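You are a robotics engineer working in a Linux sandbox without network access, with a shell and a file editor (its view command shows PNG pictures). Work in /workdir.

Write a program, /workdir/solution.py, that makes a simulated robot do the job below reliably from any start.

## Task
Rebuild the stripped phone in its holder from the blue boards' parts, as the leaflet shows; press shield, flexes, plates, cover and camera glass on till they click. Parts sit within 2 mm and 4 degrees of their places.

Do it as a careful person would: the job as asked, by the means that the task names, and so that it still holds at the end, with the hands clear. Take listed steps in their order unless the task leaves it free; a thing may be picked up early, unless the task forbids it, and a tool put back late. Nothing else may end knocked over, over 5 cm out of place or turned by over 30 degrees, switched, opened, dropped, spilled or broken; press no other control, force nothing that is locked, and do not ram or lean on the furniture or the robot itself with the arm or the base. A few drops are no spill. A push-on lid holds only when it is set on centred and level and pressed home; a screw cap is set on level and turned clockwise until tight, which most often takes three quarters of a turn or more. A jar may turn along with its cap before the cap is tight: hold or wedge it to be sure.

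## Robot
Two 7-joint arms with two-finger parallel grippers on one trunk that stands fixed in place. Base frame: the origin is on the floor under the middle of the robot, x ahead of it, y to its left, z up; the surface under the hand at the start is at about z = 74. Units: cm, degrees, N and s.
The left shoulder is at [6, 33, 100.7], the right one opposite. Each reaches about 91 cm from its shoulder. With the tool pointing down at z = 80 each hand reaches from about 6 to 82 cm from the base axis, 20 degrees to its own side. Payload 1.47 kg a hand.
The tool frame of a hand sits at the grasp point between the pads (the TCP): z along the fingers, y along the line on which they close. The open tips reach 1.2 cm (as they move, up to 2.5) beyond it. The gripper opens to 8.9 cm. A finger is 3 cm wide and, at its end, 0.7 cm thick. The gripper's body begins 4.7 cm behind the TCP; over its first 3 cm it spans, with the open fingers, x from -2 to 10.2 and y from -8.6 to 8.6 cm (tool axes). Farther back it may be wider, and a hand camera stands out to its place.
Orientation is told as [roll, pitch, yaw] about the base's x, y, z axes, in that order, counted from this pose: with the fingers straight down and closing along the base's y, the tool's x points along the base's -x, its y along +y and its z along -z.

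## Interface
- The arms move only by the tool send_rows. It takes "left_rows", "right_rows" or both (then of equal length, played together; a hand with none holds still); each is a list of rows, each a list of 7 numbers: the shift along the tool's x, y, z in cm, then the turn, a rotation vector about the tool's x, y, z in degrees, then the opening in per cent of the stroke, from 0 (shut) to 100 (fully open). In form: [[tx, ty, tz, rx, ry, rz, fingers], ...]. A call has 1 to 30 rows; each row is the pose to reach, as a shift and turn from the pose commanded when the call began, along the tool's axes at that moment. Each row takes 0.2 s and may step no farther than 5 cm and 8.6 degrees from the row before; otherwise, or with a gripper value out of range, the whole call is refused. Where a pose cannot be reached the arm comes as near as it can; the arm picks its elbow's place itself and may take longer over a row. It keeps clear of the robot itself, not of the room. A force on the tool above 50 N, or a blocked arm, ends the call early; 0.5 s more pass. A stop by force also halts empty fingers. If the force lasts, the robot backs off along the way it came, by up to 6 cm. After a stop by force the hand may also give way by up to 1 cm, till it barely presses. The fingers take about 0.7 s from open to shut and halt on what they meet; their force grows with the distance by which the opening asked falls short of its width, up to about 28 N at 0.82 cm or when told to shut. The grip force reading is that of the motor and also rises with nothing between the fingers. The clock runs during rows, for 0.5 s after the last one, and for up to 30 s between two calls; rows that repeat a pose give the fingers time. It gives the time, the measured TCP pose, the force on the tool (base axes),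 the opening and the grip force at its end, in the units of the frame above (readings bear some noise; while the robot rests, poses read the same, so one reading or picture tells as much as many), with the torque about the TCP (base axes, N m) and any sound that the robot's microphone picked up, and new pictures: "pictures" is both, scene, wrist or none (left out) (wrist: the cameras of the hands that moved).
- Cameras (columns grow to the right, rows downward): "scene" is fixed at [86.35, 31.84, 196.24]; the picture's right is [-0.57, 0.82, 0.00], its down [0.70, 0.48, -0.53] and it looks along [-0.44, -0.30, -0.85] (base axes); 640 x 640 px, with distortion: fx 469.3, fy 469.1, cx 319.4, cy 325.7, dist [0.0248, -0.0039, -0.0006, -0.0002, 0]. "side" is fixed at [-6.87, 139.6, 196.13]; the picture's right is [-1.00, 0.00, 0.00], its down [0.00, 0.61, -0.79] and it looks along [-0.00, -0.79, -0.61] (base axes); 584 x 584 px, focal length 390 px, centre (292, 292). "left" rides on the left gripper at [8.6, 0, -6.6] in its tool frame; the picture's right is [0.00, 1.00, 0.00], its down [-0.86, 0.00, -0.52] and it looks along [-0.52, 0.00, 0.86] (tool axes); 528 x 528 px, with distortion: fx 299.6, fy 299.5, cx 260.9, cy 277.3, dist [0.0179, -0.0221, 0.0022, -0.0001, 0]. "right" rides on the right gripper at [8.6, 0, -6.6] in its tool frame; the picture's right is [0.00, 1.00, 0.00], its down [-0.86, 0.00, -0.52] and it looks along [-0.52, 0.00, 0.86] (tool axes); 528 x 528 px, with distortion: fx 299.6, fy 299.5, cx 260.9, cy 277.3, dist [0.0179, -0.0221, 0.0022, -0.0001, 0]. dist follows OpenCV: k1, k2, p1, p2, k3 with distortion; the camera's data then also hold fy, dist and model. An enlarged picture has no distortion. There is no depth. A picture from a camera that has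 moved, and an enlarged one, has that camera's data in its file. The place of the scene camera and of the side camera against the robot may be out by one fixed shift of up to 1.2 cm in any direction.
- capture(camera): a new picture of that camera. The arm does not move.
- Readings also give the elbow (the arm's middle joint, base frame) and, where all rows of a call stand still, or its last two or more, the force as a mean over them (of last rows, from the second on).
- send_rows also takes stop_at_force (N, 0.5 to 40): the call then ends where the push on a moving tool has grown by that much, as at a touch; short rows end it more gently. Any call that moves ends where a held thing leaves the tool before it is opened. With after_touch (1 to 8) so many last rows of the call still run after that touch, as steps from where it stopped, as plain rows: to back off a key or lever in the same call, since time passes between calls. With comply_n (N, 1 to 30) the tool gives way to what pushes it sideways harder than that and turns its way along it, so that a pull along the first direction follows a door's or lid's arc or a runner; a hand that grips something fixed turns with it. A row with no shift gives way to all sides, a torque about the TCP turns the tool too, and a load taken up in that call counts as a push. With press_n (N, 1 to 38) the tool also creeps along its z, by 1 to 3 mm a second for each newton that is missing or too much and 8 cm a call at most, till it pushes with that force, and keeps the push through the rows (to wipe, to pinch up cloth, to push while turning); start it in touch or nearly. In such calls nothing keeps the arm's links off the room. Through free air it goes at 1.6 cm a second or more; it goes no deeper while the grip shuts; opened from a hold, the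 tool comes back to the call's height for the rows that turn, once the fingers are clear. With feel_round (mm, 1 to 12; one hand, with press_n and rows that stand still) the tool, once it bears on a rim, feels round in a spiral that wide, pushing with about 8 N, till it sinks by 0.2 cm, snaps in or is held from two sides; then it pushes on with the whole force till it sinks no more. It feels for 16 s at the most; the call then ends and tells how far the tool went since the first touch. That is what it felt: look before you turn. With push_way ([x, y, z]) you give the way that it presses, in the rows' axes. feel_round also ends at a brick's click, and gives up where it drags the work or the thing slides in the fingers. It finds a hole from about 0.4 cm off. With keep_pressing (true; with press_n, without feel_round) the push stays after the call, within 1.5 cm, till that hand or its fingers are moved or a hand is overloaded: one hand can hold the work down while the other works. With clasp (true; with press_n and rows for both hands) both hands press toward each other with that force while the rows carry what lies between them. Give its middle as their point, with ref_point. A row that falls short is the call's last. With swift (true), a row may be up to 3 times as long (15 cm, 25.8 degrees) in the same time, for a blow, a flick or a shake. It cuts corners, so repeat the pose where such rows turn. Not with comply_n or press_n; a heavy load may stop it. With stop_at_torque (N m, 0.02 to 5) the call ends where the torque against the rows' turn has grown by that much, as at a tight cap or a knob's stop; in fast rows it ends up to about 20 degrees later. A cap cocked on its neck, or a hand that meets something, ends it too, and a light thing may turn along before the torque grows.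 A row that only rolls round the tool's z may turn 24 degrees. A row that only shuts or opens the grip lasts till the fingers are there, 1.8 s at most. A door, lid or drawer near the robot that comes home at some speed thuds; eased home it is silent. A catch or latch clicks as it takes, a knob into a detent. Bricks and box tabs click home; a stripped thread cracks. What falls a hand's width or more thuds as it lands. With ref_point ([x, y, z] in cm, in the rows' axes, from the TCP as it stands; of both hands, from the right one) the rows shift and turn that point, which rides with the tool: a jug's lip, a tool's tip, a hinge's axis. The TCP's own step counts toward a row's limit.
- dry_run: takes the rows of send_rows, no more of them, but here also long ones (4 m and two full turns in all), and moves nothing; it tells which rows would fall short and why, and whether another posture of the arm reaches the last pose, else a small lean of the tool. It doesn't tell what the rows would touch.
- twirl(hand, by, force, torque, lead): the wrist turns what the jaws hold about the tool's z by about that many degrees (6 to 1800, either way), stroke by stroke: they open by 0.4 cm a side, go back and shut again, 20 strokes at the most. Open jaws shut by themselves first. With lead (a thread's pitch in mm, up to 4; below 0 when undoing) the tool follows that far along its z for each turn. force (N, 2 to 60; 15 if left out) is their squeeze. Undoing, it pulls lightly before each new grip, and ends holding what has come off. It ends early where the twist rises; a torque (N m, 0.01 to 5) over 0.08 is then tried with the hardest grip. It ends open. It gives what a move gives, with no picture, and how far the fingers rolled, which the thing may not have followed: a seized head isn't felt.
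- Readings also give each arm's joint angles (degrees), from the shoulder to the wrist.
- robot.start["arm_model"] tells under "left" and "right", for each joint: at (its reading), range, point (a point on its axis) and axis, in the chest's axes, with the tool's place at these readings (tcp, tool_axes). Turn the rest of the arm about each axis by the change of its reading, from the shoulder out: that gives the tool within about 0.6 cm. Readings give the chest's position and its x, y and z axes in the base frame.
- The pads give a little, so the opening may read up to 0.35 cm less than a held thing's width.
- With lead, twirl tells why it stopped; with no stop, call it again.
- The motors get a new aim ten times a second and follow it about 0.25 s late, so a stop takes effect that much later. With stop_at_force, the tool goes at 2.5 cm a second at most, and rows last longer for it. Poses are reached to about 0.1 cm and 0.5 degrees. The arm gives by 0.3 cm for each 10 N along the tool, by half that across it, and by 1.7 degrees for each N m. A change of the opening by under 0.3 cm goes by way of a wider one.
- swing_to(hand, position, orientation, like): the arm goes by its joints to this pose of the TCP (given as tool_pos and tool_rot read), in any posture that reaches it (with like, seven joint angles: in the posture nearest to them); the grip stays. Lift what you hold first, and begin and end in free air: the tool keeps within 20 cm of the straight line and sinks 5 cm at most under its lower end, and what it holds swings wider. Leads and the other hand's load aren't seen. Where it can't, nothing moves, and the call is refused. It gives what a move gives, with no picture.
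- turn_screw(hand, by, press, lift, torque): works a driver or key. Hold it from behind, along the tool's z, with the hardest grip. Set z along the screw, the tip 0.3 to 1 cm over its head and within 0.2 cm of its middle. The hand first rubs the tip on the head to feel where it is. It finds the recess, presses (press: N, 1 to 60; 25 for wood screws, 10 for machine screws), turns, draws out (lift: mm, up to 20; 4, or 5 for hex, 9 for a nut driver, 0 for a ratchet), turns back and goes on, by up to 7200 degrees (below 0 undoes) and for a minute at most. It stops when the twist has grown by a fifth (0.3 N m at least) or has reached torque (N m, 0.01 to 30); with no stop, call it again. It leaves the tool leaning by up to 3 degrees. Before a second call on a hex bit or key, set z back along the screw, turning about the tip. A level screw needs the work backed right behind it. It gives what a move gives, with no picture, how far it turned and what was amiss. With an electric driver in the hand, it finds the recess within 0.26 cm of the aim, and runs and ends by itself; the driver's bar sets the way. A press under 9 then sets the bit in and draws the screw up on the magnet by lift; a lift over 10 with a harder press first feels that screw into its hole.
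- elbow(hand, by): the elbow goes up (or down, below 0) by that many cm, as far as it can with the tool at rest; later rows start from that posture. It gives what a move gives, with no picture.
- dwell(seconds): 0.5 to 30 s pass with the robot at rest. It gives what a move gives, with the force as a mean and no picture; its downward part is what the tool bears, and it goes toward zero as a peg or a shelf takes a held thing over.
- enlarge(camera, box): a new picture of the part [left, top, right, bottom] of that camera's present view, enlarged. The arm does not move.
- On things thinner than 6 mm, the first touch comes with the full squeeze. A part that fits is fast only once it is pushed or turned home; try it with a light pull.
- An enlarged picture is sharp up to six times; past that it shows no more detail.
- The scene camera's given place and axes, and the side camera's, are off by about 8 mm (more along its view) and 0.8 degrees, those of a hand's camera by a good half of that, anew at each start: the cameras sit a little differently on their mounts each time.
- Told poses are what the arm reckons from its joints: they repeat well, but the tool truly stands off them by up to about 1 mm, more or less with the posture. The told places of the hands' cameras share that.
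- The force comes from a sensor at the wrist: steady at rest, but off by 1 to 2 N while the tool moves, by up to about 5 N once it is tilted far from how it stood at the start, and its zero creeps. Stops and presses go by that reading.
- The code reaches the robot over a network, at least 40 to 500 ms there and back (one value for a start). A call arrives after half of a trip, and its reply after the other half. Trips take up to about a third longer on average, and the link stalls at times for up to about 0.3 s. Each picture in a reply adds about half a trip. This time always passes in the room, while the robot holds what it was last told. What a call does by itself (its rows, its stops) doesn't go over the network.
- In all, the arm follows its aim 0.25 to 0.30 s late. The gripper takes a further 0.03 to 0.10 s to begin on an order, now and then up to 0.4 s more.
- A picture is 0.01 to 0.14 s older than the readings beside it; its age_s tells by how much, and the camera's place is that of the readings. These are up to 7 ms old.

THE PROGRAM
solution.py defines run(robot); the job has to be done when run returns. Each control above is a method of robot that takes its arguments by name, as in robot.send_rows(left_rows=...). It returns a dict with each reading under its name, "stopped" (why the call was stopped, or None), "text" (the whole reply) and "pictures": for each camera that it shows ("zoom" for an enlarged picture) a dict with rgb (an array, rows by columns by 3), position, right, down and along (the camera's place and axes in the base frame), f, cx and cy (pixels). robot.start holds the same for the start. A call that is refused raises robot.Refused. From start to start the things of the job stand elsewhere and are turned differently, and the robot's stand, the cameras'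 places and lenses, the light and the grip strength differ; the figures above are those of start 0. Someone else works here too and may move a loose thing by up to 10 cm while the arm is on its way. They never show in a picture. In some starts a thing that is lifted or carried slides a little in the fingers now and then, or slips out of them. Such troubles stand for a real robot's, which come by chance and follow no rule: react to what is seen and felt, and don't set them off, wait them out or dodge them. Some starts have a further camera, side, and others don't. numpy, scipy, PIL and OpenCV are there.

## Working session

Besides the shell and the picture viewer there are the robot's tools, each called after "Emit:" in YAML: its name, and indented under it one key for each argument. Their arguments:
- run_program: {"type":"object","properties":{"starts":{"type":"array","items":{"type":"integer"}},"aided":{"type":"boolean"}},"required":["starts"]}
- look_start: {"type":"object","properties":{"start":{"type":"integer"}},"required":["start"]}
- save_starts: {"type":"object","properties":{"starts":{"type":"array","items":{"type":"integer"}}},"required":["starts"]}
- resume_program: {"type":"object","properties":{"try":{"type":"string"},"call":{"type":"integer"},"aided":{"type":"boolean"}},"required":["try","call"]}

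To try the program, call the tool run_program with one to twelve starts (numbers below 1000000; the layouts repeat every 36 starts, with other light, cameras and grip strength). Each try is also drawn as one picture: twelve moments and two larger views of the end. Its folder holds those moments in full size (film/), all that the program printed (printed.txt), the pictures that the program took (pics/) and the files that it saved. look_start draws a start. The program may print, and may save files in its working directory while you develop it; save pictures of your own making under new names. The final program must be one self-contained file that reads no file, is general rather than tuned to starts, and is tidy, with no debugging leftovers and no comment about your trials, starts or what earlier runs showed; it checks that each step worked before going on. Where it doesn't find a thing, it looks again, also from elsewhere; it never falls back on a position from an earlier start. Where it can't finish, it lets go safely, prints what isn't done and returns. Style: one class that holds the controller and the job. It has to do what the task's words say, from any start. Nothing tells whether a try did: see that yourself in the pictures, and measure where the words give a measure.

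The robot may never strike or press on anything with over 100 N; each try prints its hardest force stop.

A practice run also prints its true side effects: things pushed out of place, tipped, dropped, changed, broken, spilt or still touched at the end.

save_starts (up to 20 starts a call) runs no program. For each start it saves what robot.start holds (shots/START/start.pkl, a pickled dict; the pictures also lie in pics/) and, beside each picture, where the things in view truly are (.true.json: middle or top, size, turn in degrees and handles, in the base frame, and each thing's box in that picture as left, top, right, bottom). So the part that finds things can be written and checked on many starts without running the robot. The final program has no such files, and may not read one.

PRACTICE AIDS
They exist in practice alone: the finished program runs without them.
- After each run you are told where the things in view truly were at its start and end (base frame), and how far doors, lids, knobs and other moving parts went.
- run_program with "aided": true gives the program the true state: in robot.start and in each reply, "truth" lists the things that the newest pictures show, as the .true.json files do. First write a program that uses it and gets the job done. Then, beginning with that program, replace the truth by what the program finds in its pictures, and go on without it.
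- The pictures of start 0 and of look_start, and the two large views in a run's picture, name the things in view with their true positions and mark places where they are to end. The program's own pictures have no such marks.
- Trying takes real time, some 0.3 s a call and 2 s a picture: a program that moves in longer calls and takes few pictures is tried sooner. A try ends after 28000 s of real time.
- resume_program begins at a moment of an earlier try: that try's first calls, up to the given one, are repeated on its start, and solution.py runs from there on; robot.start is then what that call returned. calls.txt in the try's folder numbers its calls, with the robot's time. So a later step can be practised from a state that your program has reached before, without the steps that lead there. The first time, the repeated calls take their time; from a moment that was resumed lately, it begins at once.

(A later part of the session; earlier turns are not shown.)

```bash
cd /workdir; sed -n 1,460p core.py
```

```text
"""Rebuilds a stripped phone in its holder from the parts on the two blue boards.

Each hand leans 45 degrees outward and grips with the low corner of its pads, which
puts its camera right above the part. Parts, phone and fingers are measured by fitting
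their outlines to enlarged pictures; heights are taken by touch.

Poses are 4 x 4 matrices in cm. A thing's own axes: u along the phone toward its dock,
v across it toward the cameras' side, w up.
"""
from types import SimpleNamespace as Record

import cv2
import numpy as np
from numpy.lib.stride_tricks import sliding_window_view
from scipy.ndimage import gaussian_filter1d, maximum_filter, maximum_filter1d
from scipy.optimize import least_squares
from scipy.spatial.transform import Rotation

SIDE = {"left": 1, "right": -1}
STROKE = 8.88
LEAN = 45
EASY_TURN = 55
PACE = 1.2  # cm a row over the table: within longer rows the hand dips
SHOULDER = {"left": (6, 33, 0), "right": (6, -33, 0)}  # from the chest
ARM_REACH, WRIST_OFFSET, HAND_LENGTH = 64, 7.6, 24.7
STRETCHED = 25  # the elbow's angle at the arm's longest reach
WALL = -40  # the wrist keeps to the left of this
OVERSTEP = 17  # and no farther than this on the side of the other arm
SWIVEL = {"left": 20, "right": -25}  # third joint: turns both elbows to the left, away from the wall
TABLE = 74.0
BOARD_THICKNESS = 0.5
PEDESTAL = 0.8
FLOOR_HEIGHT = 1.65

# The parts, by the leaflet's steps.
# home: place on the board. seat: what the part rests on, and where.
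# shapes: each (u, v, length, breadth, corner radius, bottom, top); the first is the body.
# rings: half axes of printed ellipses, for a part whose body looks like its seat. hollow: shapes seen from below.
# grip: (u, v, w) of the pads' corner, and any further lean. width: what lies between the pads.
# pinch: how far short of that they are told to close.
# twist: how far it may turn between the pads, where that is more than its length suggests.
# clear: least height of that corner above the seat. drift: how far it swings back as it drops from there.
# spots: where the part is pressed. ends: where a fingertip slides it, if not at its spots.
# eager: it clicks at the lightest touch. traps: loose parts that are checked once more before it goes on.
# sure: the fit's quality that tells it from its empty seat or its underside.
PARTS = {
    "main board": dict(
        hand="left", home=(-3.0, -4.0), seat=("phone", -3.85, -0.8, 0), pocket=True,
        shapes=[(0, 0, 2.7, 3.6, 0.06, 0, 0.15), (-0.5, 0, 1.2, 1.6, 0.04, 0.15, 0.3),
                (0.95, 1.1, 0.64, 1.04, 0.15, 0.15, 0.3), (0.95, -1.1, 0.64, 1.04, 0.15, 0.15, 0.3)],
        grip=(0, 0.45, -0.08), width=2.68, clear=0.2, spots=[(-0.5, 0, 0.3)], sure=0.85),
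    "dock board": dict(
        hand="right", home=(-6.6, -11.5), seat=("phone", 5.25, 0, 0), pocket=True,
        shapes=[(0, 0, 2.3, 1.6, 0.06, 0, 0.14), (-0.76, 0.3, 0.64, 1.04, 0.15, 0.14, 0.28),
                (0.77, 0, 0.74, 0.86, 0.15, 0.14, 0.45)],
        grip=(0, 0, -0.07), width=2.28, clear=0.25, spots=[(0.77, 0, 0.45)], sure=0.85),
    "front camera": dict(
        hand="left", home=(0.0, -11.5), seat=("phone", -5.95, -2.05, 0), pocket=True,
        shapes=[(0, 0, 0.9, 0.9, 0.06, 0, 0.5), (0, 0, 0.7, 0.7, 0, 0.5, 0.5)],
        grip=(0, 0, 0.22), width=0.9, clear=0.25, spots=[(0, 0, 0.5)]),
    "ear speaker": dict(
        hand="left", home=(-4.2, -11.5), seat=("phone", -5.95, -0.2, 0), pocket=True,
        shapes=[(0, 0, 0.9, 1.5, 0.06, 0, 0.45), (0, 0, 0.7, 1.3, 0, 0.45, 0.45)],
        grip=(0, 0.3, 0.2), width=0.9, clear=0.25, spots=[(0, 0, 0.45)]),
    "wide camera": dict(
        hand="left", home=(4.2, -7.6), seat=("phone", -4.25, 1.95, 0), pocket=True,
        shapes=[(0, 0, 1.1, 1.1, 0.06, 0, 0.6), (0, 0, 0.8, 0.8, 0.4, 0.6, 0.75)],
        grip=(0, 0, 0.24), width=1.1, clear=0.18, spots=[(0, 0, 0.75)]),
    "main camera": dict(
        hand="left", home=(4.2, -11.5), seat=("phone", -5.75, 1.95, 0), pocket=True,
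        shapes=[(0, 0, 1.3, 1.3, 0.06, 0, 0.6), (0, 0, 1.0, 1.0, 0.5, 0.6, 0.75)],
        grip=(0, -0.48, 0.36), width=1.3, twist=5, clear=0.64, drift=0.04, spots=[(0, 0, 0.75)]),
    "coin motor": dict(
        hand="right", home=(3.2, -11.5), seat=("phone", 4.61, 2.05, 0), pocket=True,
        shapes=[(0, 0, 1.0, 1.0, 0.5, 0, 0.4), (0, 0, 0.71, 0.71, 0.355, 0.4, 0.4)],
        grip=(0, 0, -0.03), width=1.0, pinch=0.22, clear=0.18, spots=[(0, 0, 0.4)]),
    "headphone jack": dict(
        hand="right", home=(7.2, -11.5), seat=("phone", 5.87, 1.95, 0), pocket=True,
        shapes=[(0, 0, 1.1, 0.9, 0.06, 0, 0.5), (0.395, 0, 0.19, 0.8, 0, 0.5, 0.5)],
        grip=(0, 0, 0.26), width=1.1, clear=0.45, spots=[(0, 0, 0.5)]),
    "speaker box": dict(
        hand="right", home=(-1.2, -11.5), seat=("phone", 5.25, -2.0, 0), pocket=True,
        shapes=[(0, 0, 2.3, 1.3, 0.06, 0, 0.5), (0, 0, 2.1, 1.1, 0, 0.5, 0.5),
                (-0.36, 0, 1.22, 0.87, 0.33, 0.5, 0.5), (0.735, 0, 0.38, 0.38, 0.19, 0.5, 0.5)],
        grip=(0, 0, 0.22), width=2.28, clear=0.25, spots=[(0, 0, 0.5)]),
    "battery": dict(
        hand="right", home=(-5.2, -5.4), seat=("phone", 0.8, -0.35, 0), pocket=True,
        shapes=[(0, 0, 6.0, 4.6, 0.1, 0, 0.45), (-2.72, 0, 0.54, 4.56, 0, 0.45, 0.45),
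                (0.85, -0.93, 3.56, 2.4, 0.2, 0.45, 0.45), (0.85, -0.93, 3.44, 2.28, 0.16, 0.45, 0.45)],
        grip=(0, -0.2, 0.15), width=6.0, clear=0.18, spots=[(0, 0, 0.45)], ends=[(-2, 0, 0.45), (2, 0, 0.45)]),
    "chip shield": dict(
        hand="left", home=(3.0, -3.2), seat=("main board", -0.5, 0, 0.3),
        shapes=[(0, 0, 1.46, 1.86, 0.1, -0.15, 0.12)], hollow=[(0, 0, 1.26, 1.66, 0.04, 0, 0.15)],
        grip=(0, 0.17, -0.1), width=1.47, clear=0.18, spots=[(0, 0, 0.12)], clicks=True, eager=True, sure=0.88,
        traps=["main board", "dock board", "battery"]),
    "battery flex": dict(
        hand="right", home=(5.6, -1.1), seat=("main board", 1.82, -1.1, 0.45),
        shapes=[(0, 0, 2.2, 0.85, 0.1, 0, 0.1), (0.8, 0, 0.42, 0.62, 0.1, 0.1, 0.1),
                (-0.87, 0, 0.45, 0.85, 0.05, 0.1, 0.1)],
        grip=(0, 0, -0.12), width=2.2, clear=0.05, spots=[(-0.87, 0, 0.1)], clicks=True, eager=True),
    "long flex": dict(
        hand="right", home=(-4.0, 0.3), seat=("phone", 0.8, 0.3, 0.45),
        shapes=[(0, 0, 7.85, 0.85, 0.1, 0, 0.1), (-3.69, 0, 0.46, 0.85, 0.05, 0.1, 0.1),
                (3.69, 0, 0.46, 0.85, 0.05, 0.1, 0.1)],
        grip=(0, 0, -0.15), width=7.84, clear=0.05, spots=[(-3.7, 0, 0.1), (3.7, 0, 0.1)], clicks=True),
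    "charging coil": dict(
        hand="right", home=(5.0, -6.1), seat=("phone", 1.65, -1.35, 0.45),
        shapes=[(0, 0, 3.4, 2.3, 0.3, 0, 0.1)], rings=[(1.505, 1.015), (0.73, 0.332)],
        grip=(0, 0, -0.12), width=3.39, clear=0.06, spots=[(0, 0, 0.1)]),
    "dock plate": dict(
        hand="left", home=(3.6, 4.0), seat=("phone", 5.3, 0, 0.62),
        shapes=[(0, 0, 2.4, 5.3, 0.25, 0, 0.16), (0.7, 1.14, 0.32, 0.32, 0.16, 0.16, 0.16),
                (0.7, -1.07, 0.32, 0.32, 0.16, 0.16, 0.16), (-0.36, 2.03, 0.98, 0.165, 0, 0.16, 0.16),
                (-0.36, -2.03, 0.98, 0.165, 0, 0.16, 0.16)],
        grip=(0, 0, -0.08), width=2.4, clear=0.05, spots=[(0.3, 0, 0.16)], clicks=True,
        traps=["front camera", "ear speaker", "coin motor", "headphone jack", "speaker box"]),
    "board plate": dict(
        hand="left", home=(-2.2, 3.0), seat=("phone", -4.45, -0.65, 0.62),
        shapes=[(0, 0, 4.1, 3.9, 0.25, 0, 0.16), (-1.5, 1.62, 0.32, 0.32, 0.16, 0.16, 0.16),
                (-1.5, -0.53, 0.32, 0.32, 0.16, 0.16, 0.16), (0.38, 1.4, 2.38, 0.11, 0, 0.16, 0.16),
                (0.38, -1.41, 2.38, 0.11, 0, 0.16, 0.16)],
        grip=(0, 0, -0.08), width=4.08, clear=0.05, spots=[(-1.0, 0.4, 0.16)], clicks=True),
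    "back cover": dict(
        hand="right", home=(0.0, 8.5), seat=("phone", 0, 0, 0),
        shapes=[(0, 0, 13.6, 6.0, 0.6, 0, 0.93), (-4.98, 1.92, 2.96, 1.47, 0.2, 0.93, 0.93)],
        grip=(-6.63, 1.92, 0.5, 5), width=0.32, pinch=0.32, clear=0.78, spots=[(0, 0, 0.93)],
        ends=[(-4.5, -0.5, 0.93), (4.5, 0, 0.93)], clicks=True, traps=["wide camera", "main camera", "charging coil"]),
    "camera glass": dict(
        hand="left", home=(0.0, 10.55), seat=("back cover", -5.0, 1.95, 0.8),
        shapes=[(0, 0, 3.25, 1.73, 0.28, 0.13, 0.34), (-0.73, 0, 1.1, 1.1, 0.55, 0.34, 0.34),
                (0.72, 0, 0.92, 0.92, 0.46, 0.34, 0.34)],
        grip=(0, 0, 0.08), width=3.3, clear=0.24, spots=[(0, 0, 0.34)], clicks=True, eager=True),
}
BOARDS = {"left": (0, 0, 12.8, 27.8, 0.6, 0, 0), "right": (0, 0, 18.8, 27.8, 0.6, 0, 0)}
HOLDER = (0, 0, 16.5, 8.3, 0.6, -0.28, -0.28)
BEZEL = (0, 0, 14.47, 6.88, 1.0, -0.28, 0)
RIM = (0, 0, 13.11, 5.49, 0.6, 0, 0.22)
TABS = [(u, 0, size, size, 0, -1.6, top) for u in (-9.5, 9.5) for size, top in ((2.1, -1.3), (0.9, -1.05))]
CLEARING = -11  # v of free table between the boards, where a stray part is laid down
FORECOURT = -26  # v of free table where the hand has room to turn a part over
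STEEP = 21  # the most that a hand can lean further with its fingers on the table
MAX_TURN = 3.3
RIB_HEIGHT = 0.15
POCKET_PLAY = 0.06
BEVEL = 0.025
AJAR = 0.14  # the fingers let go by this little, so that they guide the part and spare its neighbours
DRAG = 0.007  # how far opening fingers draw a part back, for each cm of its width


def frame(x=0.0, y=0.0, z=0.0, rx=0.0, ry=0.0, rz=0.0):
    """The pose with this shift and this rotation vector, in degrees."""
    pose = np.eye(4)
    pose[:3, :3] = Rotation.from_rotvec([rx, ry, rz], degrees=True).as_matrix()
    pose[:3, 3] = x, y, z
    return pose


def between(start, end):
    """The shift and rotation vector that lead from start to end, in start's axes."""
    step = np.linalg.inv(start) @ end
    return np.r_[step[:3, 3], Rotation.from_matrix(step[:3, :3]).as_rotvec(degrees=True)]


def apply(pose, points):
    return np.asarray(points, float) @ pose[:3, :3].T + pose[:3, 3]


def yaw_of(pose):
    return np.degrees(np.arctan2(pose[1, 0], pose[0, 0]))


def tilt_of(pose):
    return np.degrees(np.arccos(np.clip(pose[2, 2], -1, 1)))


def apart(one, other):
    """The distance between two poses over the table."""
    return np.linalg.norm(one[:2, 3] - other[:2, 3])


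def heading_of(pose):
    """How far a pose is turned from the phone's way, in which a hand leans straight outward."""
    return (yaw_of(pose) + 270) % 360 - 180


def is_steep(tool):
    return tool[2, 2] > -np.cos(np.radians(LEAN + 12))


def level(pose, height=None):
    """The same place and heading without tilt, at another height if one is given."""
    return frame(*pose[:2, 3], pose[2, 3] if height is None else height, rz=yaw_of(pose))


def sits(part, offset, slack):
    """Whether a part lies well at this offset from its seat."""
    corners = np.array([*part.shapes[0][2:4], 0]) / 2 * [[1, 1, 0], [1, -1, 0], [-1, 1, 0], [-1, -1, 0]]
    marks = corners if part.pocket else np.array(part.ends or part.spots)
    limit = 0.12 if part.clicks else 0.07 + 0.006 * part.size
    return abs(apply(offset, marks) - marks).max() < limit + slack and abs(yaw_of(offset)) < MAX_TURN


def symmetry(shapes):
    """The least turn after which a part looks the same."""
    _, _, length, breadth, radius, _, _ = shapes[0]
    if {(-u, -v, *rest) for u, v, *rest in shapes} != set(shapes):
        return 360
    return 180 if length != breadth else 90 if 2 * radius < length else 5


def lying(part):
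    """A copy of a part; if it is overturned, as a block on its lowest face that rolls upright about its u."""
    _, _, length, breadth, _, bottom, top = part.shapes[0]
    sizes = np.array([length, breadth, top - bottom])
    flat = min(length, breadth) > 3 * sizes[2]
    if tilt_of(part.pose) < (90 if flat else 45):
        return Record(**vars(part), base=np.eye(4), upright=True)

    def merit(turn):
        pose, (across, along, _) = part.pose @ turn, sizes @ abs(turn[:3, :3])
        handy = (along > across) == flat if abs(along - across) > 0.3 else True
        stands = pose[2, 2] - flat * (turn[2, 2] > -0.5)
        return 100 * stands + 4 * abs(turn[2, 1]) + 2 * handy - 0.2 * turn[2, 1] - abs(heading_of(pose)) / 180

    turn = max((frame(0, 0, 0, *way) for way in Rotation.create_group("O").as_rotvec(degrees=True)), key=merit)
    across, along, height = sizes @ abs(turn[:3, :3])
    base = part.middle @ turn @ frame(z=-height / 2)
    block_only = dict(pose=part.pose @ base, shapes=[(0, 0, across, along, 0, 0, height)], top=height, width=across,
                      grip=frame(z=0.4 * height - 0.12), edges=moved(np.linalg.inv(base) @ part.middle, part.solid))
    return Record(**{**vars(part), **block_only}, base=base, upright=False, flat=flat)


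def finger_length(gap):
    """How far the tips reach beyond the TCP; the fingers swing on an arc."""
    return np.sqrt(30.25 - (gap / 2 - 0.894) ** 2) - 2.99


def corner(gap, lean=LEAN):
    """The level frame midway between the pads' low corners, in the tool's frame."""
    c, s = np.cos(np.radians(lean)), np.sin(np.radians(lean))
    return np.array([[0, c, s, -1.5], [1, 0, 0, 0], [0, s, -c, finger_length(gap)], [0, 0, 0, 1]])


def tool_for(place, gap, lean=LEAN):
    return place @ np.linalg.inv(corner(gap, lean))


def hand_points(width):
    """Points on the underside of the open fingers and of the gripper's body, in the pads' frame."""
    points = [(side * (width / 2 + out), along, abs(along) + rise) for side in (-1, 1) for along in np.linspace(-2, 2, 21)
              for out, rise in ((0.1, 0), (0.55, 0), (1.0, 0), (1.7, 0.75))]
    return np.array([*points, (8.6, -5.4, 4.2), (-8.6, -5.4, 4.2), *((x, -10.3, 4.7) for x in (-3, 0, 3))])


def outline(shapes, inward=False, walls=False, sign=0, spacing=0.15, faces=0):
    """Edge points as rows: place, normal, tangent, depth of the wall below, sign of contrast, faces (see facing)."""
    rows = []
    for u, v, length, breadth, radius, bottom, top in shapes:
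        half = np.array([length, breadth]) / 2 - radius
        marks = []
        for angle in np.arange(4) * np.pi / 2:
            normal = np.round([np.cos(angle), np.sin(angle)])
            along = np.array([-normal[1], normal[0]])
            run = abs(along) @ half - 0.04
            if run > 0:
                for t in np.linspace(-run, run, max(int(2 * run / spacing), 8)):
                    marks.append((normal * (half + radius) + t * along, normal))
            if radius > 0.155:
                for turn in angle + np.radians([9, 27, 45, 63, 81]):
                    ray = np.array([np.cos(turn), np.sin(turn)])
                    marks.append(((normal + along) * half + radius * ray, ray))
        for point, normal in marks:
            normal = -normal if inward else normal
            rows.append([u + point[0], v + point[1], top, *normal, 0, -normal[1], normal[0], 0,
                         (top - bottom) * walls, sign, faces])
    return np.reshape(rows, (-1, 12))


def ring_outline(rings, height):
    rows = []
    for a, b in rings:
        for turn in np.linspace(0, 2 * np.pi, 60, endpoint=False):
            c, s = np.cos(turn), np.sin(turn)
            x, y = np.array([b * c, a * s]) / np.hypot(b * c, a * s)
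            rows.append([a * c, b * s, height, x, y, 0, -y, x, 0, 0, 0, 1])
    return np.reshape(rows, (-1, 12))


def solid_outline(part):
    """A part's edges from all sides, about its body's middle."""
    _, _, length, breadth, radius, bottom, top = body = part.shapes[0]
    spacing, thick = max(part.size / 24, 0.15), top - bottom > 0.25

    def face(shape, marks):
        return np.vstack([outline([shape], spacing=spacing, faces=1 + thick), outline(marks, spacing=spacing, faces=1)])

    edges = [face(body, part.shapes[1:]), ring_outline(part.rings, top)[::2],
             moved(frame(rx=180), face((*body[:6], -bottom), part.hollow))]
    edges += [(a * (length / 2 - 0.3 * radius), b * (breadth / 2 - 0.3 * radius), z, a, 0, 0, 0, 0, -a * b, 0, 0, 2)
              for a in (-1, 1) for b in (-1, 1) for z in np.linspace(bottom + 0.06, top - 0.06, 5 * thick)]
    return moved(frame(z=-(top + bottom) / 2), np.vstack(edges))


def finger_outline(gap):
    """The fingers' edges that the hand camera sees against the table, in the tool's frame."""
    length, rows = finger_length(gap), []
    c, s = np.cos(np.radians(38.5)), np.sin(np.radians(38.5))
    for side in (-1, 1):
        face, inward = side * (gap / 2 + 0.013), (0, -side, 0)
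        rows += [(x, face, length - 0.089, *inward, 1, 0, 0) for x in np.linspace(-1.1, 1.1, 16)]
        rows += [(-1.49, face, length - z, *inward, 0, 0, 1) for z in np.linspace(0.5, 3.0, 16)]
        rows += [(1.142 + 0.4 * c, face + side * y, length - 0.348 + 0.4 * s, c, 0, s, 0, 1, 0)
                 for y in np.linspace(0.2, 0.45, 8)]
        rows += [(1.542, face + side * 0.667, length - z, 0, side, 0, 0, 0, 1) for z in np.linspace(0.5, 1.3, 6)]
    return np.c_[rows, np.tile([0, 1, 0], (len(rows), 1))]


def moved(pose, edges):
    out = edges.copy()
    out[:, 0:3] = apply(pose, edges[:, 0:3])
    out[:, 3:6] = edges[:, 3:6] @ pose[:3, :3].T
    out[:, 6:9] = edges[:, 6:9] @ pose[:3, :3].T
    return out


def facing(edges, eye):
    """The edges that an eye sees: with 0 faces all, with 1 from above their face, with 2 also from before their wall."""
    way = eye - edges[:, :3]
    way /= np.linalg.norm(way, axis=1, keepdims=True)
    face, wall = ((normals * way).sum(1) > 0.15 for normals in (np.cross(edges[:, 3:6], edges[:, 6:9]), edges[:, 3:6]))
    return edges[(edges[:, 11] == 0) | face | wall & (edges[:, 11] == 2)]


def block(pose, shape, margin=0.0):
    """A shape as a box that hides what lies behind it: its middle's pose and half sizes."""
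    u, v, length, breadth, _, bottom, top = shape
    return pose @ frame(u, v, (bottom + top) / 2), np.array([length / 2 + margin, breadth / 2 + margin, (top - bottom) / 2])


def hidden(points, eye, blocks):
    """Which points cannot be seen from the eye."""
    out = np.zeros(points.shape[:-1], bool)
    for pose, half in blocks:
        inverse = np.linalg.inv(pose)
        start = apply(inverse, points)
        way = apply(inverse, eye) - start + 1e-9
        a, b = (-half - start) / way, (half - start) / way
        out |= np.minimum(a, b).max(-1).clip(0) < np.maximum(a, b).min(-1).clip(None, 1)
    return out


def headroom(points, table, blocks):
    """How far the points keep above the table and the level boxes that stand on it."""
    ground = np.full(len(points), table)
    for pose, half in blocks:
        over = (abs((points - pose[:3, 3]) @ pose[:3, :2]) < half[:2] + 0.1).all(1)
        ground[over] = np.maximum(ground[over], pose[2, 3] + half[2])
    return (points[:, 2] - ground).min()


def project(shot, points):
    local = apply(np.linalg.inv(shot.camera), points)
    x, y = (local[..., :2] / local[..., 2:].clip(0.1)).clip(-1.5, 1.5).T
    k1, k2, p1, p2, k3 = shot.dist
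    r = x * x + y * y
    gain = 1 + r * (k1 + r * (k2 + r * k3))
    warped = np.array([x * gain + 2 * p1 * x * y + p2 * (r + 2 * x * x), y * gain + p1 * (r + 2 * y * y) + 2 * p2 * x * y])
    return warped.T * shot.focal + shot.centre


def in_view(shot, pixels, margin=4):
    return ((pixels > margin) & (pixels < np.array(shot.image.shape[1::-1]) - 1 - margin)).all(-1)


def sample(image, pixels):
    pixels = pixels.astype(np.float32)
    return cv2.remap(image, pixels[..., 0], pixels[..., 1], cv2.INTER_LINEAR, borderMode=cv2.BORDER_REPLICATE)


def sight(shot, edges, pose, blocks):
    """Where a model's visible edges fall in a picture, and how they move with its pose."""
    eye = shot.camera[:3, 3]
    local_eye = apply(np.linalg.inv(pose), eye)
    edges = facing(edges, local_eye)
    points, normals = edges[:, 0:3].copy(), edges[:, 3:6]
    points[:, 2] -= (((local_eye - points) * normals).sum(1) > 0) * edges[:, 9]
    seen = in_view(shot, project(shot, apply(pose, points)))
    seen &= ~hidden(apply(pose, points + 0.04 * normals + [0, 0, 0.01]), eye, [*shot.blocks, *blocks])
    points, edges = points[seen], edges[seen]
    pixels = project(shot, apply(pose, points))
    along = project(shot, apply(pose, points + 0.01 * edges[:, 6:9])) - pixels
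    along /= np.linalg.norm(along, axis=1, keepdims=True)
    across = along[:, ::-1] * [-1, 1]
    across *= np.sign(((project(shot, apply(pose, points + 0.01 * edges[:, 3:6])) - pixels) * across).sum(1))[:, None]
    slopes = np.stack([((project(shot, apply(pose @ frame(*step), points)) - pixels) * across).sum(1) / 1e-3
                       for step in 1e-3 * np.eye(6)], 1)
    return Record(shot=shot, pixels=pixels, along=along, across=across, slopes=slopes, sign=edges[:, 10])


def contrast(view, reach):
    """Edge strength at every half pixel along each edge point's normal, reach pixels to either side."""
    offsets = np.arange(-2 * reach - 8, 2 * reach + 9) / 2
    line = view.pixels[:, None] + offsets[:, None] * view.across[:, None]
    profile = sum(sample(view.shot.image, line + k * view.along[:, None]) for k in (-3, -1.5, 0, 1.5, 3)) / 5
    slope = 2 * gaussian_filter1d(profile, 2, axis=1, order=1)[:, 8:-8]
    signed = (view.sign[:, None] * slope.sum(2) / 1.7).clip(0)
    return np.where(view.sign[:, None] == 0, np.linalg.norm(slope, axis=2), signed)


def fit(shots, edges, guess, reach, spread, blocks=()):
    """Fits an edge model's pose to pictures; returns it with the share of edges that were found.

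    reach: how far to search in up to three of the six freedoms. spread: how far each may be off.
    """
    pose, reach, spread = guess, np.array(reach, float), np.array(spread, float)
    axes, free = np.flatnonzero(reach), np.flatnonzero(spread)

    def views():
        return [view for view in (sight(shot, edges, pose, blocks) for shot in shots) if len(view.pixels) > 5]

    for _ in range(2 if len(axes) else 0):
        seen = views()
        if not seen:
            return guess, 0.0
        slopes = np.vstack([view.slopes[:, axes] for view in seen])
        travel = abs(slopes).max(0) * reach[axes]
        counts = np.ceil(travel / 0.8).clip(1, 12).astype(int)
        steps = reach[axes] / counts
        grid = np.stack(np.meshgrid(*[np.arange(-n, n + 1) * s for n, s in zip(counts, steps)])).reshape(len(axes), -1)
        span = int(travel.sum()) + 2
        strength = np.vstack([contrast(view, span) for view in seen])
        strength = maximum_filter1d(strength / (strength + 0.03), 2 * int((travel / counts).max()) + 1, axis=1)
        cells = np.rint(2 * (slopes @ grid + span)).astype(int)
        change = np.zeros(6)
        change[axes] = grid[:, np.take_along_axis(strength, cells, 1).sum(0).argmax()]
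        pose = pose @ frame(*change)
        reach[axes] = np.minimum(3 * steps, reach[axes])

    offsets = np.arange(-24, 25) / 2
    for band in (3, 2.5, 2, 2):
        seen = views()
        if not seen:
            return guess, 0.0
        slopes = np.vstack([view.slopes for view in seen])
        grain = np.clip(BEVEL * abs(slopes[:, :2]).max(), 1, 3)
        slopes, span = slopes[:, free], band * grain
        strength = np.vstack([contrast(view, 12) for view in seen])
        crests = (strength >= np.roll(strength, 1, 1)) & (strength > np.roll(strength, -1, 1)) & (abs(offsets) <= span)
        best = (crests * strength * np.exp(-(offsets / span) ** 2)).argmax(1).clip(1, 47)
        before, peak, after = (strength[np.arange(len(best)), best + k] for k in (-1, 0, 1))
        gaps = offsets[best] + 0.25 * (before - after) / (before - 2 * peak + after - 1e-9)
        found = (abs(gaps) <= span + 0.5) & (peak > max(0.008, 3 * np.percentile(strength, 30)))
        gaps = np.where(found, gaps, 0)
        drift = between(guess, pose)[free]
        step = np.zeros(len(free))
        for _ in range(6):
            weights = found * peak / (peak + 0.03) / (1 + ((gaps - slopes @ step) / grain) ** 2)
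            weights *= 150 * len(seen) / len(gaps) / grain ** 2
            step = np.linalg.solve(slopes.T * weights @ slopes + np.diag(spread[free] ** -2),
                                   slopes.T * weights @ gaps - drift / spread[free] ** 2)
```

```bash
cd /workdir; sed -n 460,900p core.py
```

```text
                                   slopes.T * weights @ gaps - drift / spread[free] ** 2)
        change = np.zeros(6)
        change[free] = step
        pose = pose @ frame(*change)
    return pose, float(np.mean(found & (abs(gaps - slopes @ step) < 1.3 * grain)))


def ground_grid(middle, cells, scale):
    ticks = np.arange(-cells, cells + 1) / scale
    return np.dstack(np.meshgrid(ticks, ticks, [0.0])) + middle


def shadow(points, eye, middle):
    """Where points appear from an eye on the level plane through middle, counted from middle."""
    return (eye + (points - eye) * (middle[2] - eye[2]) / (points[..., 2:] - eye[2]) - middle)[..., :2]


def top_view(shot, ground, blur):
    """A picture laid on a grid of points, and which of them it shows."""
    pixels = project(shot, ground)
    seen = in_view(shot, pixels) & ~hidden(ground, shot.camera[:3, 3], shot.blocks)
    return sample(cv2.GaussianBlur(shot.image, (0, 0), blur), pixels), seen


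def edge_field(shot, ground, scale):
    """Edge strength on a level grid, as complex numbers whose angle is twice the edge normal's."""
    image, seen = top_view(shot, ground, 0.5 * shot.focal[0] / (shot.camera[2, 3] - ground[0, 0, 2]) / scale)
    twice = ((cv2.Sobel(image, -1, 1, 0) + 1j * cv2.Sobel(image, -1, 0, 1)) ** 2).sum(2) / 64
    size = np.sqrt(abs(twice)) + 1e-9
    return (seen * twice / (size * (size + 0.02))).astype(np.complex64)


def peaks(score, width):
    """The cells of a map's local maxima, highest first."""
    return sorted(map(tuple, np.argwhere(score == maximum_filter(score, width))), key=lambda cell: -score[cell])


def search(shot, edges, middle, span, yaws, scale):
    """Level poses within span of middle at which an edge model matches, best first."""
    radius = int(np.linalg.norm(edges[:, :2], axis=1).max() * scale) + 4
    ground = ground_grid(middle, int(span * scale) + radius, scale)
    field, inner, scores = edge_field(shot, ground, scale), np.s_[radius:-radius, radius:-radius], []
    for yaw in yaws:
        turned = moved(frame(rz=yaw), edges)
        cells = np.rint(turned[:, :2] * scale).astype(int) + radius
        kernel = np.zeros((2 * radius + 1,) * 2, np.complex64)
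        np.add.at(kernel, (cells[:, 1], cells[:, 0]), (turned[:, 3] + 1j * turned[:, 4]) ** 2 / len(edges))
        scores.append(sum(cv2.filter2D(f(field).copy(), -1, f(kernel).copy(), borderType=cv2.BORDER_CONSTANT)
                          for f in (np.real, np.imag))[inner])
    turn = np.argmax(scores, 0)
    return [frame(*ground[inner][cell], rz=yaws[turn[cell]]) for cell in peaks(np.max(scores, 0), scale + 1)[:4]]


def changes(before, after, part):
    """Spots of a part's size at which two pictures from one place differ, strongest first."""
    eye, size = after.camera[:3, 3], np.sqrt(np.prod(part.shapes[0][2:4]))
    middle = np.array([eye[0] + 13, eye[1], TABLE + FLOOR_HEIGHT])
    ground = ground_grid(middle, 280, 10)
    (old, seen), (new, still) = (top_view(shot, ground, 0.8) for shot in (before, after))
    old *= np.median((new / (old + 1e-3))[seen & still], axis=0)
    change = np.linalg.norm(np.maximum(new - cv2.dilate(old, None), cv2.erode(old, None) - new).clip(0), axis=2)
    change = cv2.GaussianBlur(change / (change + 0.05) * (seen & still), (0, 0), 3 * size)

    def toward(points):
        return sample(change, 10 * shadow(points, eye, middle)[None] + 280)[0]

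    return [Record(place=ground[cell], eye=eye, strength=change[cell], toward=toward)
            for cell in peaks(change, int(15 * size)) if change[cell] > 0.25]


def attitudes(part, step):
    """The ways in which a part may lie, but for those that look alike."""
    turns, spins = [], np.arange(0, max(symmetry(part.shapes), 90), step)
    for tilt in range(0, 181, 15):
        if part.size < 3 or abs(tilt - 90) > 40:
            ways = np.linspace(0, 2 * np.pi, max(4 * round(6 * np.sin(np.radians(tilt))), 1), endpoint=False)
            turns += [frame(rx=tilt * np.cos(way), ry=tilt * np.sin(way)) for way in ways]
    return [turn @ spin for spin in (frame(rz=angle) for angle in spins) for turn in turns]


def tumble(shots, part, spot, step):
    """Poses of a part's middle near a spot, in any attitude, at which its edges match; best first."""
    middle, scale = spot.place, np.clip(18 / part.size, 4, 14)
    span, radius = int(0.6 * part.size * scale), int(part.size * scale) + 2
    reach = span + int(2 * scale)
    depths = np.linspace(-1.6, 1.6, int(scale) + 3)[:, None] * (spot.eye - middle) / (spot.eye - middle)[2]
    places = (ground_grid(middle, span, scale)[:, :, None] + depths).reshape(-1, 3)
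    ground, prior = ground_grid(middle, reach + radius, scale), 0.5 + spot.toward(places) / spot.strength

    def cells(points, eye, limit):
        return tuple(np.rint(shadow(points, eye, middle) * scale).astype(int).clip(-limit, limit).T[::-1] + limit)

    views = [(shot.camera[:3, 3], sliding_window_view(edge_field(shot, ground, scale), (2 * reach + 1,) * 2),
              cells(places, shot.camera[:3, 3], reach)) for shot in shots]
    found = []
    for turn in attitudes(part, step):
        edges, score = moved(frame(*middle) @ turn, part.solid), 0
        for eye, windows, shifts in views:
            seen = facing(edges, eye)
            along = (shadow(seen[:, :3] + 0.01 * seen[:, 6:9], eye, middle) - shadow(seen[:, :3], eye, middle)) @ [1, 1j]
            weights = -100 * along.conj() ** 2 / abs(along)
            match = np.tensordot(weights.astype(np.complex64), windows[cells(seen[:, :3], eye, radius)], 1)
            score += (match.real[shifts] - 0.15 * len(seen)) * prior
        score[places[:, 2] + edges[:, 2].min() - middle[2] < TABLE - 0.6] = -np.inf
        found.append((score.max(), frame(*places[score.argmax()]) @ turn))
    return [pose for _, pose in sorted(found, key=lambda entry: -entry[0])]


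def squared(pose):
    """The nearest pose with one of its axes upright."""
    axis = max(np.r_[pose[:3, :3].T, -pose[:3, :3].T], key=lambda way: way[2])
    turn = Rotation.align_vectors([[0, 0, 1]], [axis])[0].as_rotvec(degrees=True)
    return pose @ frame(0, 0, 0, *turn @ pose[:3, :3])


def recognise(shots, part, spot):
    """Fits a part to pictures of a spot, however it lies; returns (pose of its middle, quality), likeliest first."""
    step, guesses, results = np.clip(16 / part.size, 3, 10), [], []
    for pose in tumble(shots, part, spot, step)[:400]:
        if len(guesses) < 12 and all(np.linalg.norm(between(pose, other) / np.repeat([0.4, 20], 3)) > 1 for other in guesses):
            guesses.append(pose)
    loose = (0.3, 0.3, 0.3, 10, 10, 10)
    for pose in guesses:
        for reach in ((0.15 + 0.03 * part.size,) * 3 + (0, 0, 0), (0, 0, 0, 10, 10, step)):
            pose, _ = fit(shots, part.solid, pose, reach, loose)
        for turn in (frame(), frame(rx=180), frame(ry=180), frame(rz=180)):
            flat = squared(pose @ turn)
            for guess, spread, favour in ((pose @ turn, loose, 1), (flat, (0.3, 0.3, 0.3, *10 * abs(flat[2, :3])), 1.2)):
                result, quality = fit(shots, part.solid, guess, np.zeros(6), np.round(spread, 3))
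                count = sum(len(sight(shot, part.solid, result, ()).pixels) for shot in shots)
                favour *= 0.5 + spot.toward(result[None, :3, 3])[0] / spot.strength
                results.append(((quality - 0.55) * count * favour, result, quality))
    return [result[1:] for result in sorted(results, key=lambda result: -result[0])]


class PhoneBuilder:
    """Moves the arms, measures with the hand cameras and does the job."""

    def __init__(self, robot):
        self.robot = robot
        self.reading = robot.start
        usual = dict(pocket=False, clicks=False, eager=False, rings=(), hollow=(), ends=None, traps=(), twist=0,
                     drift=0, pinch=0.3, sure=0.75)
        self.parts = {name: Record(name=name, **{**usual, **entry}) for name, entry in PARTS.items()}
        for part in self.parts.values():
            part.size, part.top, part.grip = max(part.shapes[0][2:4]), part.shapes[0][6], frame(*part.grip)
            part.tried, part.checks = [], 0
            part.edges = ring_outline(part.rings, part.top) if part.rings else outline(part.shapes)
            part.solid, part.middle = solid_outline(part), frame(z=np.mean(part.shapes[0][5:]))
        self.aim = {hand: self.tool(hand) for hand in SIDE}
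        self.opening = dict.fromkeys(SIDE, STROKE)
        self.mount = {hand: np.linalg.inv(self.tool(hand)) @ self.camera_of(robot.start["pictures"][hand]) for hand in SIDE}
        self.phone = {}
        self.floor = {}
        self.board = {}
        self.overviews = {}
        self.fitted = {"phone": np.eye(4)}
        self.active = None
        self.clicked = False

    # Arms

    def tool(self, hand):
        pose = frame(*self.reading[hand + "_tool_pos"])
        turn = Rotation.from_euler("xyz", self.reading[hand + "_tool_rot"], degrees=True)
        pose[:3, :3] = turn.as_matrix() @ np.diag([-1, 1, -1])
        return pose

    def gap(self, hand):
        return self.reading[hand + "_finger_gap"]

    def tip(self, hand):
        return self.tool(hand) @ corner(self.gap(hand))

    def load(self, hand):
        return self.reading[hand + "_ft_force"][2]

    def note(self, reply):
        self.reading = reply
        self.clicked |= "snap" in str(reply.get("heard"))

    def move(self, hand, *legs, **options):
        """Runs legs of (tool pose, opening in cm, cm a row); tells whether the last pose was reached."""
        path, here = [], self.aim[hand]
        for target, opening, pace in legs:
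            way = between(here, target)
            steps = np.linalg.norm(way.reshape(2, 3), axis=1) / [pace, np.clip(4 * pace, 2, 8)]
            count = max(1, int(np.ceil(steps.max() - 1e-6)))
            path += [(here @ frame(*(way * k / count)), opening) for k in range(1, count + 1)]
            here = target
        for first in range(0, len(path), 30):
            chunk = path[first:first + 30]
            rows = [[*between(self.aim[hand], pose).tolist(), float(np.clip(100 * opening / STROKE, 0, 100))]
                    for pose, opening in chunk]
            self.note(self.robot.send_rows(**{hand + "_rows": rows}, **options))
            self.aim[hand], self.opening[hand] = chunk[-1]
            if self.reading["stopped"] or "out of reach" in self.reading["text"]:
                self.aim[hand] = self.tool(hand)
                return False
        return True

    def posture(self, hand, target, way):
        """Joint angles for a tool pose, with the elbow up and the wrist turned little; way: the sign of its bend, or 0."""
        model = self.robot.start["arm_model"][hand]
        chest, tool = frame(*self.reading["chest position"]), frame(*model["tcp"])
        chest[:3, :3], tool[:3, :3] = np.transpose(self.reading["chest axes"]), np.transpose(model["tool_axes"])

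        def error(angles):
            pose = chest
            for point, axis, turn in zip(np.array(model["point"]), np.array(model["axis"]), angles - model["at"]):
                pose = pose @ frame(*point, *(axis * turn)) @ frame(*-point)
            wishes = np.array([0.02 * angles[1], 0.04 * (angles[2] - SWIVEL[hand]), 0.01 * angles[4]])
            return np.r_[between(pose @ tool, target), wishes]

        limits = np.array(model["range"], float)
        if way:
            limits[5, int(way < 0)] = 0
        answers = [least_squares(error, [20, 30, SWIVEL[hand], 110, twist, bend, -twist], bounds=limits.T, max_nfev=60)
                   for twist in (60, -60) for bend in (30, -30) if bend * way >= 0]
        return min(answers, key=lambda answer: answer.cost).x.tolist()

    def strain(self, hand, pads):
        """By how much a pose of the pads overstretches the arm, or nears the wall or the other arm."""
        wrist = tool_for(pads, 1) @ frame(z=-HAND_LENGTH)
        x, y, z = apply(np.linalg.inv(wrist), np.add(self.reading["chest position"], SHOULDER[hand]))
        stretch = np.hypot(np.hypot(x, y) - WRIST_OFFSET, z)
        return max(stretch - ARM_REACH, WALL - wrist[1, 3], -SIDE[hand] * wrist[1, 3] - OVERSTEP, 0)

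    def at_ease(self, hand, pose, height=None):
        """The same place without tilt, turned as much like the pose as the arm follows with ease."""
        yaws = np.clip(heading_of(pose), -EASY_TURN, EASY_TURN) * np.array([1, 0.5, 0]) - 90
        return min((frame(*level(pose, height)[:3, 3], rz=yaw) for yaw in yaws), key=lambda pads: self.strain(hand, pads))

    def swing(self, hand, target, like):
        """Goes to a tool pose by the joints; tells whether the robot could."""
        turn = Rotation.from_matrix(target[:3, :3] @ np.diag([-1, 1, -1])).as_euler("xyz", degrees=True)
        try:
            self.note(self.robot.swing_to(hand=hand, position=target[:3, 3].tolist(), orientation=turn.tolist(), like=like))
        except self.robot.Refused:
            return False
        self.aim[hand] = self.tool(hand) if self.reading["stopped"] else target
        return not self.reading["stopped"]

    def lift(self, hand, height, opening=None, pace=0.6):
        self.move(hand, (frame(z=height) @ self.aim[hand], self.opening[hand] if opening is None else opening, pace))

    def travel(self, hand, target, opening):
        """Goes over to a tool pose by way of the greater height.

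        A last swing sheds what the rows have strayed, but not near a joint's limit, where it could change the posture.
        """
        here = self.aim[hand]
        rise = target[2, 3] - here[2, 3]
        legs = [(target, opening, PACE)]
        if rise > 0.2:
            legs = [(frame(z=rise) @ here, self.opening[hand], 2), *legs]
        elif rise < -0.5:
            legs = [(frame(z=-rise) @ target, opening, PACE), (target, opening, min(2.5, -rise / 2))]
        if not self.move(hand, *legs):
            return False
        angles = np.array(self.reading[hand + "_joint angles"])
        lowest, highest = np.transpose(self.robot.start["arm_model"][hand]["range"])
        if min(*(angles - lowest), *(highest - angles), angles[3] - STRETCHED) > 8:
            self.swing(hand, target, angles.tolist())
        return True

    def cross(self, hand, target, way=0):
        """Goes high over a tool pose by the joints, which sets the elbow afresh; a steep hand's wrist bends upward."""
        high = frame(z=max(TABLE + 13 - target[2, 3], 0)) @ target
        like = self.posture(hand, target, 1 if is_steep(target) else way)
        for straighten in (False, False, True):
            tip = self.tip(hand)
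            if straighten:
                straight = frame(*tip[:2, 3], max(tip[2, 3], TABLE + 11), rz=-90)
                self.move(hand, (tool_for(straight, self.gap(hand)), self.opening[hand], 2))
            elif tip[2, 3] < TABLE + 10:
                self.lift(hand, TABLE + 11 - tip[2, 3], pace=3)
            if self.tip(hand)[2, 3] > TABLE + 8 and self.swing(hand, high, like):
                return True
        return False

    def reach(self, hand, target, opening):
        """Goes to a tool pose: straight if it is near and the rows get there, else from above."""
        distance, turn = np.linalg.norm(between(self.aim[hand], target).reshape(2, 3), axis=1)
        if distance < 10 and turn < 40 and not is_steep(target) and self.travel(hand, target, opening):
            return True
        self.cross(hand, target)
        return self.travel(hand, target, opening)

    def touch(self, hand, expected, leeway):
        """Lowers the fingers gently on a surface about expected high; returns its height or None."""
        opening, tip = self.opening[hand], self.aim[hand] @ corner(self.gap(hand))
        near, beyond = (tool_for(level(tip, expected + d), self.gap(hand)) for d in (leeway, -leeway))
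        free = self.move(hand, (near, opening, 0.5), (beyond, opening, 0.1), stop_at_force=2)
        height = self.tip(hand)[2, 3]
        return None if free and height < expected - leeway + 0.15 else height

    def push(self, hand):
        """Presses straight down from a touch, harder while nothing has clicked, then lifts off."""
        for force in (6, 14):
            here = self.aim[hand]
            self.move(hand, *[(here, self.opening[hand], 1)] * 7, press_n=force, push_way=(-here[2, :3]).tolist(), comply_n=2)
            self.aim[hand] = self.tool(hand)
            if self.clicked:
                break
        self.lift(hand, 1.4)
        self.aim[hand] = self.tool(hand)

    def park(self, hand):
        rest = tool_for(frame(54, 30 * SIDE[hand], TABLE + 16, rz=-90), self.opening[hand], 31)
        if not self.cross(hand, rest):
            self.travel(hand, rest, self.opening[hand])

    def let_go(self, hand):
        """Lowers what the fingers may hold until it touches, and opens them."""
        if self.gap(hand) > 0.2 and self.reading[hand + "_gripper_force"] > 1.5:
            down = frame(z=TABLE + 0.2 - self.tip(hand)[2, 3]) @ self.aim[hand]
            self.move(hand, (down, self.opening[hand], 0.5), stop_at_force=2)
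        self.lift(hand, 0, opening=self.gap(hand) + 0.5)

    def use(self, hand):
        """Takes the other hand out of the way."""
        if self.active not in (None, hand):
            self.park(self.active)
        self.active = hand

    # Cameras

    @staticmethod
    def camera_of(picture):
        pose = frame(*picture["position"])
        pose[:3, :3] = Rotation.from_matrix(np.stack([picture[k] for k in ("right", "down", "along")], 1)).as_matrix()
        return pose

    def shot(self, hand, picture):
        tool, gap = self.tool(hand), self.gap(hand)
        length = finger_length(gap)
        blocks = [(tool @ frame(0, side * (gap / 2 + y), length - z), np.array(half)) for side in (-1, 1)
                  for y, z, half in ((0.34, 2.95, (1.58, 0.39, 3.0)), (0.9, 3.5, (0.95, 0.5, 3.0)), (0.9, 6.5, (1.9, 1.9, 2.3)))]
        return Record(image=np.sqrt(picture["rgb"].astype(np.float32) / 255), tool=tool, blocks=blocks,
                      camera=tool @ self.mount[hand], dist=picture.get("dist", np.zeros(5)),
                      focal=np.array([picture["f"], picture.get("fy", picture["f"])]),
                      centre=np.array([picture["cx"], picture["cy"]]))

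    def capture(self, hand):
        return self.shot(hand, self.robot.capture(camera=hand)["pictures"][hand])

    def look(self, hand, point, size):
        """An enlarged picture that shows a square of this size around a point."""
        lens = self.robot.start["pictures"][hand]
        x, y, z = apply(np.linalg.inv(self.tool(hand) @ self.mount[hand]), point)
        width = lens["rgb"].shape[0]
        side = int(np.clip(max(size, 8) * lens["f"] / z, width / 6, width))
        left, top = (int(np.clip(c + lens["f"] * t / z - side / 2, 0, width - side)) for c, t in ((lens["cx"], x), (lens["cy"], y)))
        reply = self.robot.enlarge(camera=hand, box=[left, top, left + side, top + side])
        return self.shot(hand, reply["pictures"]["zoom"])

    def overview(self, hand):
        """A picture of a hand's board and the phone, always from the same place."""
        self.use(hand)
        board, phone = self.board[hand][:3, 3], self.phone[hand][:3, 3]
        place = frame(max(board[0] - 20, phone[0] - 26), (board[1] + phone[1]) / 2, TABLE + 24, rz=-90)
        self.cross(hand, tool_for(place, 0, 31))
        self.lift(hand, 0, opening=0)
        return self.capture(hand)

    def calibrate(self, hand):
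        """Finds how the camera sits on its mount from the fingers' outline."""
        shot = self.look(hand, apply(self.tool(hand), [0, 0, 1.2]), self.gap(hand) + 4)
        shot.blocks = []
        edges = moved(np.linalg.inv(self.mount[hand]), finger_outline(self.gap(hand)))
        pose, quality = fit([shot], edges, shot.camera, (1, 1, 1, 0, 0, 0), (0.5, 0.5, 0.5, 0.1, 0.1, 0.4))
        self.mount[hand] = self.mount[hand] @ np.linalg.inv(pose) @ shot.camera
        return quality > 0.6

    def board_outline(self, hand):
        edges = [outline([BOARDS[hand]], spacing=0.4)]
        edges += [moved(frame(*part.home, PEDESTAL), outline(part.shapes[:1], spacing=0.4))
                  for part in self.parts.values() if part.hand == hand]
        return np.vstack(edges)

    def phone_outline(self):
        """The edges of the phone as far as it is built, and the boxes that hide some of them."""
        pockets = [(*part.seat[1:3], part.shapes[0][2] + POCKET_PLAY, part.shapes[0][3] + POCKET_PLAY, 0.1, 0, RIB_HEIGHT)
                   for part in self.parts.values() if part.pocket and part.name not in self.fitted]
        edges = np.vstack([outline([BEZEL], walls=True, sign=1), outline([HOLDER], spacing=0.4)]
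                          + [outline([pocket], inward=True, walls=True, sign=1) for pocket in pockets])
        length, breadth = RIM[2:4]
        walls = [(s * (length / 2 + 0.1), 0, 0.2, breadth, 0, 0, RIM[6]) for s in (-1, 1)]
        walls += [(0, s * (breadth / 2 + 0.1), length, 0.2, 0, 0, RIM[6]) for s in (-1, 1)]
        boxes = [block(np.eye(4), wall) for wall in walls]
        boxes += [block(pose, self.parts[name].shapes[0], 0.04) for name, pose in self.fitted.items() if name != "phone"]
        return edges, boxes

    def measure_phone(self, hand, blocks=(), near=True):
        """Where the phone appears from the arm's present posture; near: it was measured closely before."""
        edges, boxes = self.phone_outline()
        guess = self.phone[hand]
        boxes = [*((guess @ pose, half) for pose, half in boxes), *blocks]
        shots, results = [self.look(hand, guess[:3, 3], 17)], [(guess, 0.45)]
        if not near:
            results.append(fit(shots, edges, guess, (0.4, 0.4, 0, 0, 0, 1.6), (0.5, 0.5, 0.3, 0.5, 0.5, 2), boxes))
        else:
            results.append(fit(shots, edges, guess, (0.15, 0.15, 0, 0, 0, 0.6), (0.1, 0.1, 0.05, 0.1, 0.1, 0.2), boxes))
        if results[1][1] < 0.75:
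            pose, quality = fit(shots, edges, guess, (0.5, 0.5, 0.5, 0, 0, 0), (0.3, 0.3, 0.3, 0.1, 0.1, 0.5), boxes)
            results.append((pose, quality - 0.08))
        return max(results, key=lambda result: result[1])[0]

    # The job

    def survey(self, hand):
        """Calibrates a hand's camera and finds its board and the phone, from another place if need be."""
        yaws = np.arange(-136, -43, 2)
        for x, y, height in ((60, 18, 21), (64, 14, 27), (56, 24, 27), (64, 22, 16)):
            if not self.cross(hand, tool_for(frame(x, y * SIDE[hand], TABLE + height, rz=-90), 5, 31)):
                continue
            self.move(hand, (self.aim[hand], 6, 1))
            if not self.calibrate(hand):
                continue
            shot = self.capture(hand)
            for found, edges, middle, span, lies, scale in (
                    (self.board, self.board_outline(hand), (68, 18 * SIDE[hand], TABLE + PEDESTAL), 36, BOARD_THICKNESS, 4),
                    (self.phone, self.phone_outline()[0], (72, 5, TABLE + FLOOR_HEIGHT), 25, FLOOR_HEIGHT, 6)):
                pose = search(shot, edges, middle, span, yaws, scale)[0]
                pose, quality = fit([shot], edges, level(pose, TABLE + lies), (0.5, 0.5, 0, 0, 0, 2), (1, 1, 0, 0, 0, 3))
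                if quality > 0.65:
                    found[hand] = pose
            if hand in self.board and hand in self.phone:
                return
        raise RuntimeError(f"the {hand} hand's camera does not find its board and the phone")

    def sound(self, hand, place):
        """The height at which the fingertips meet a surface that is seen at this place."""
        for _ in range(3):
            self.reach(hand, tool_for(level(place) @ frame(z=1.6), 1), 1)
            height = self.touch(hand, place[2, 3], 0.4)
            self.lift(hand, 2, pace=1)
            if height is not None and abs(height - place[2, 3]) < 0.25:
                return height
        raise RuntimeError(f"the {hand} hand does not feel a surface where it is seen")
```

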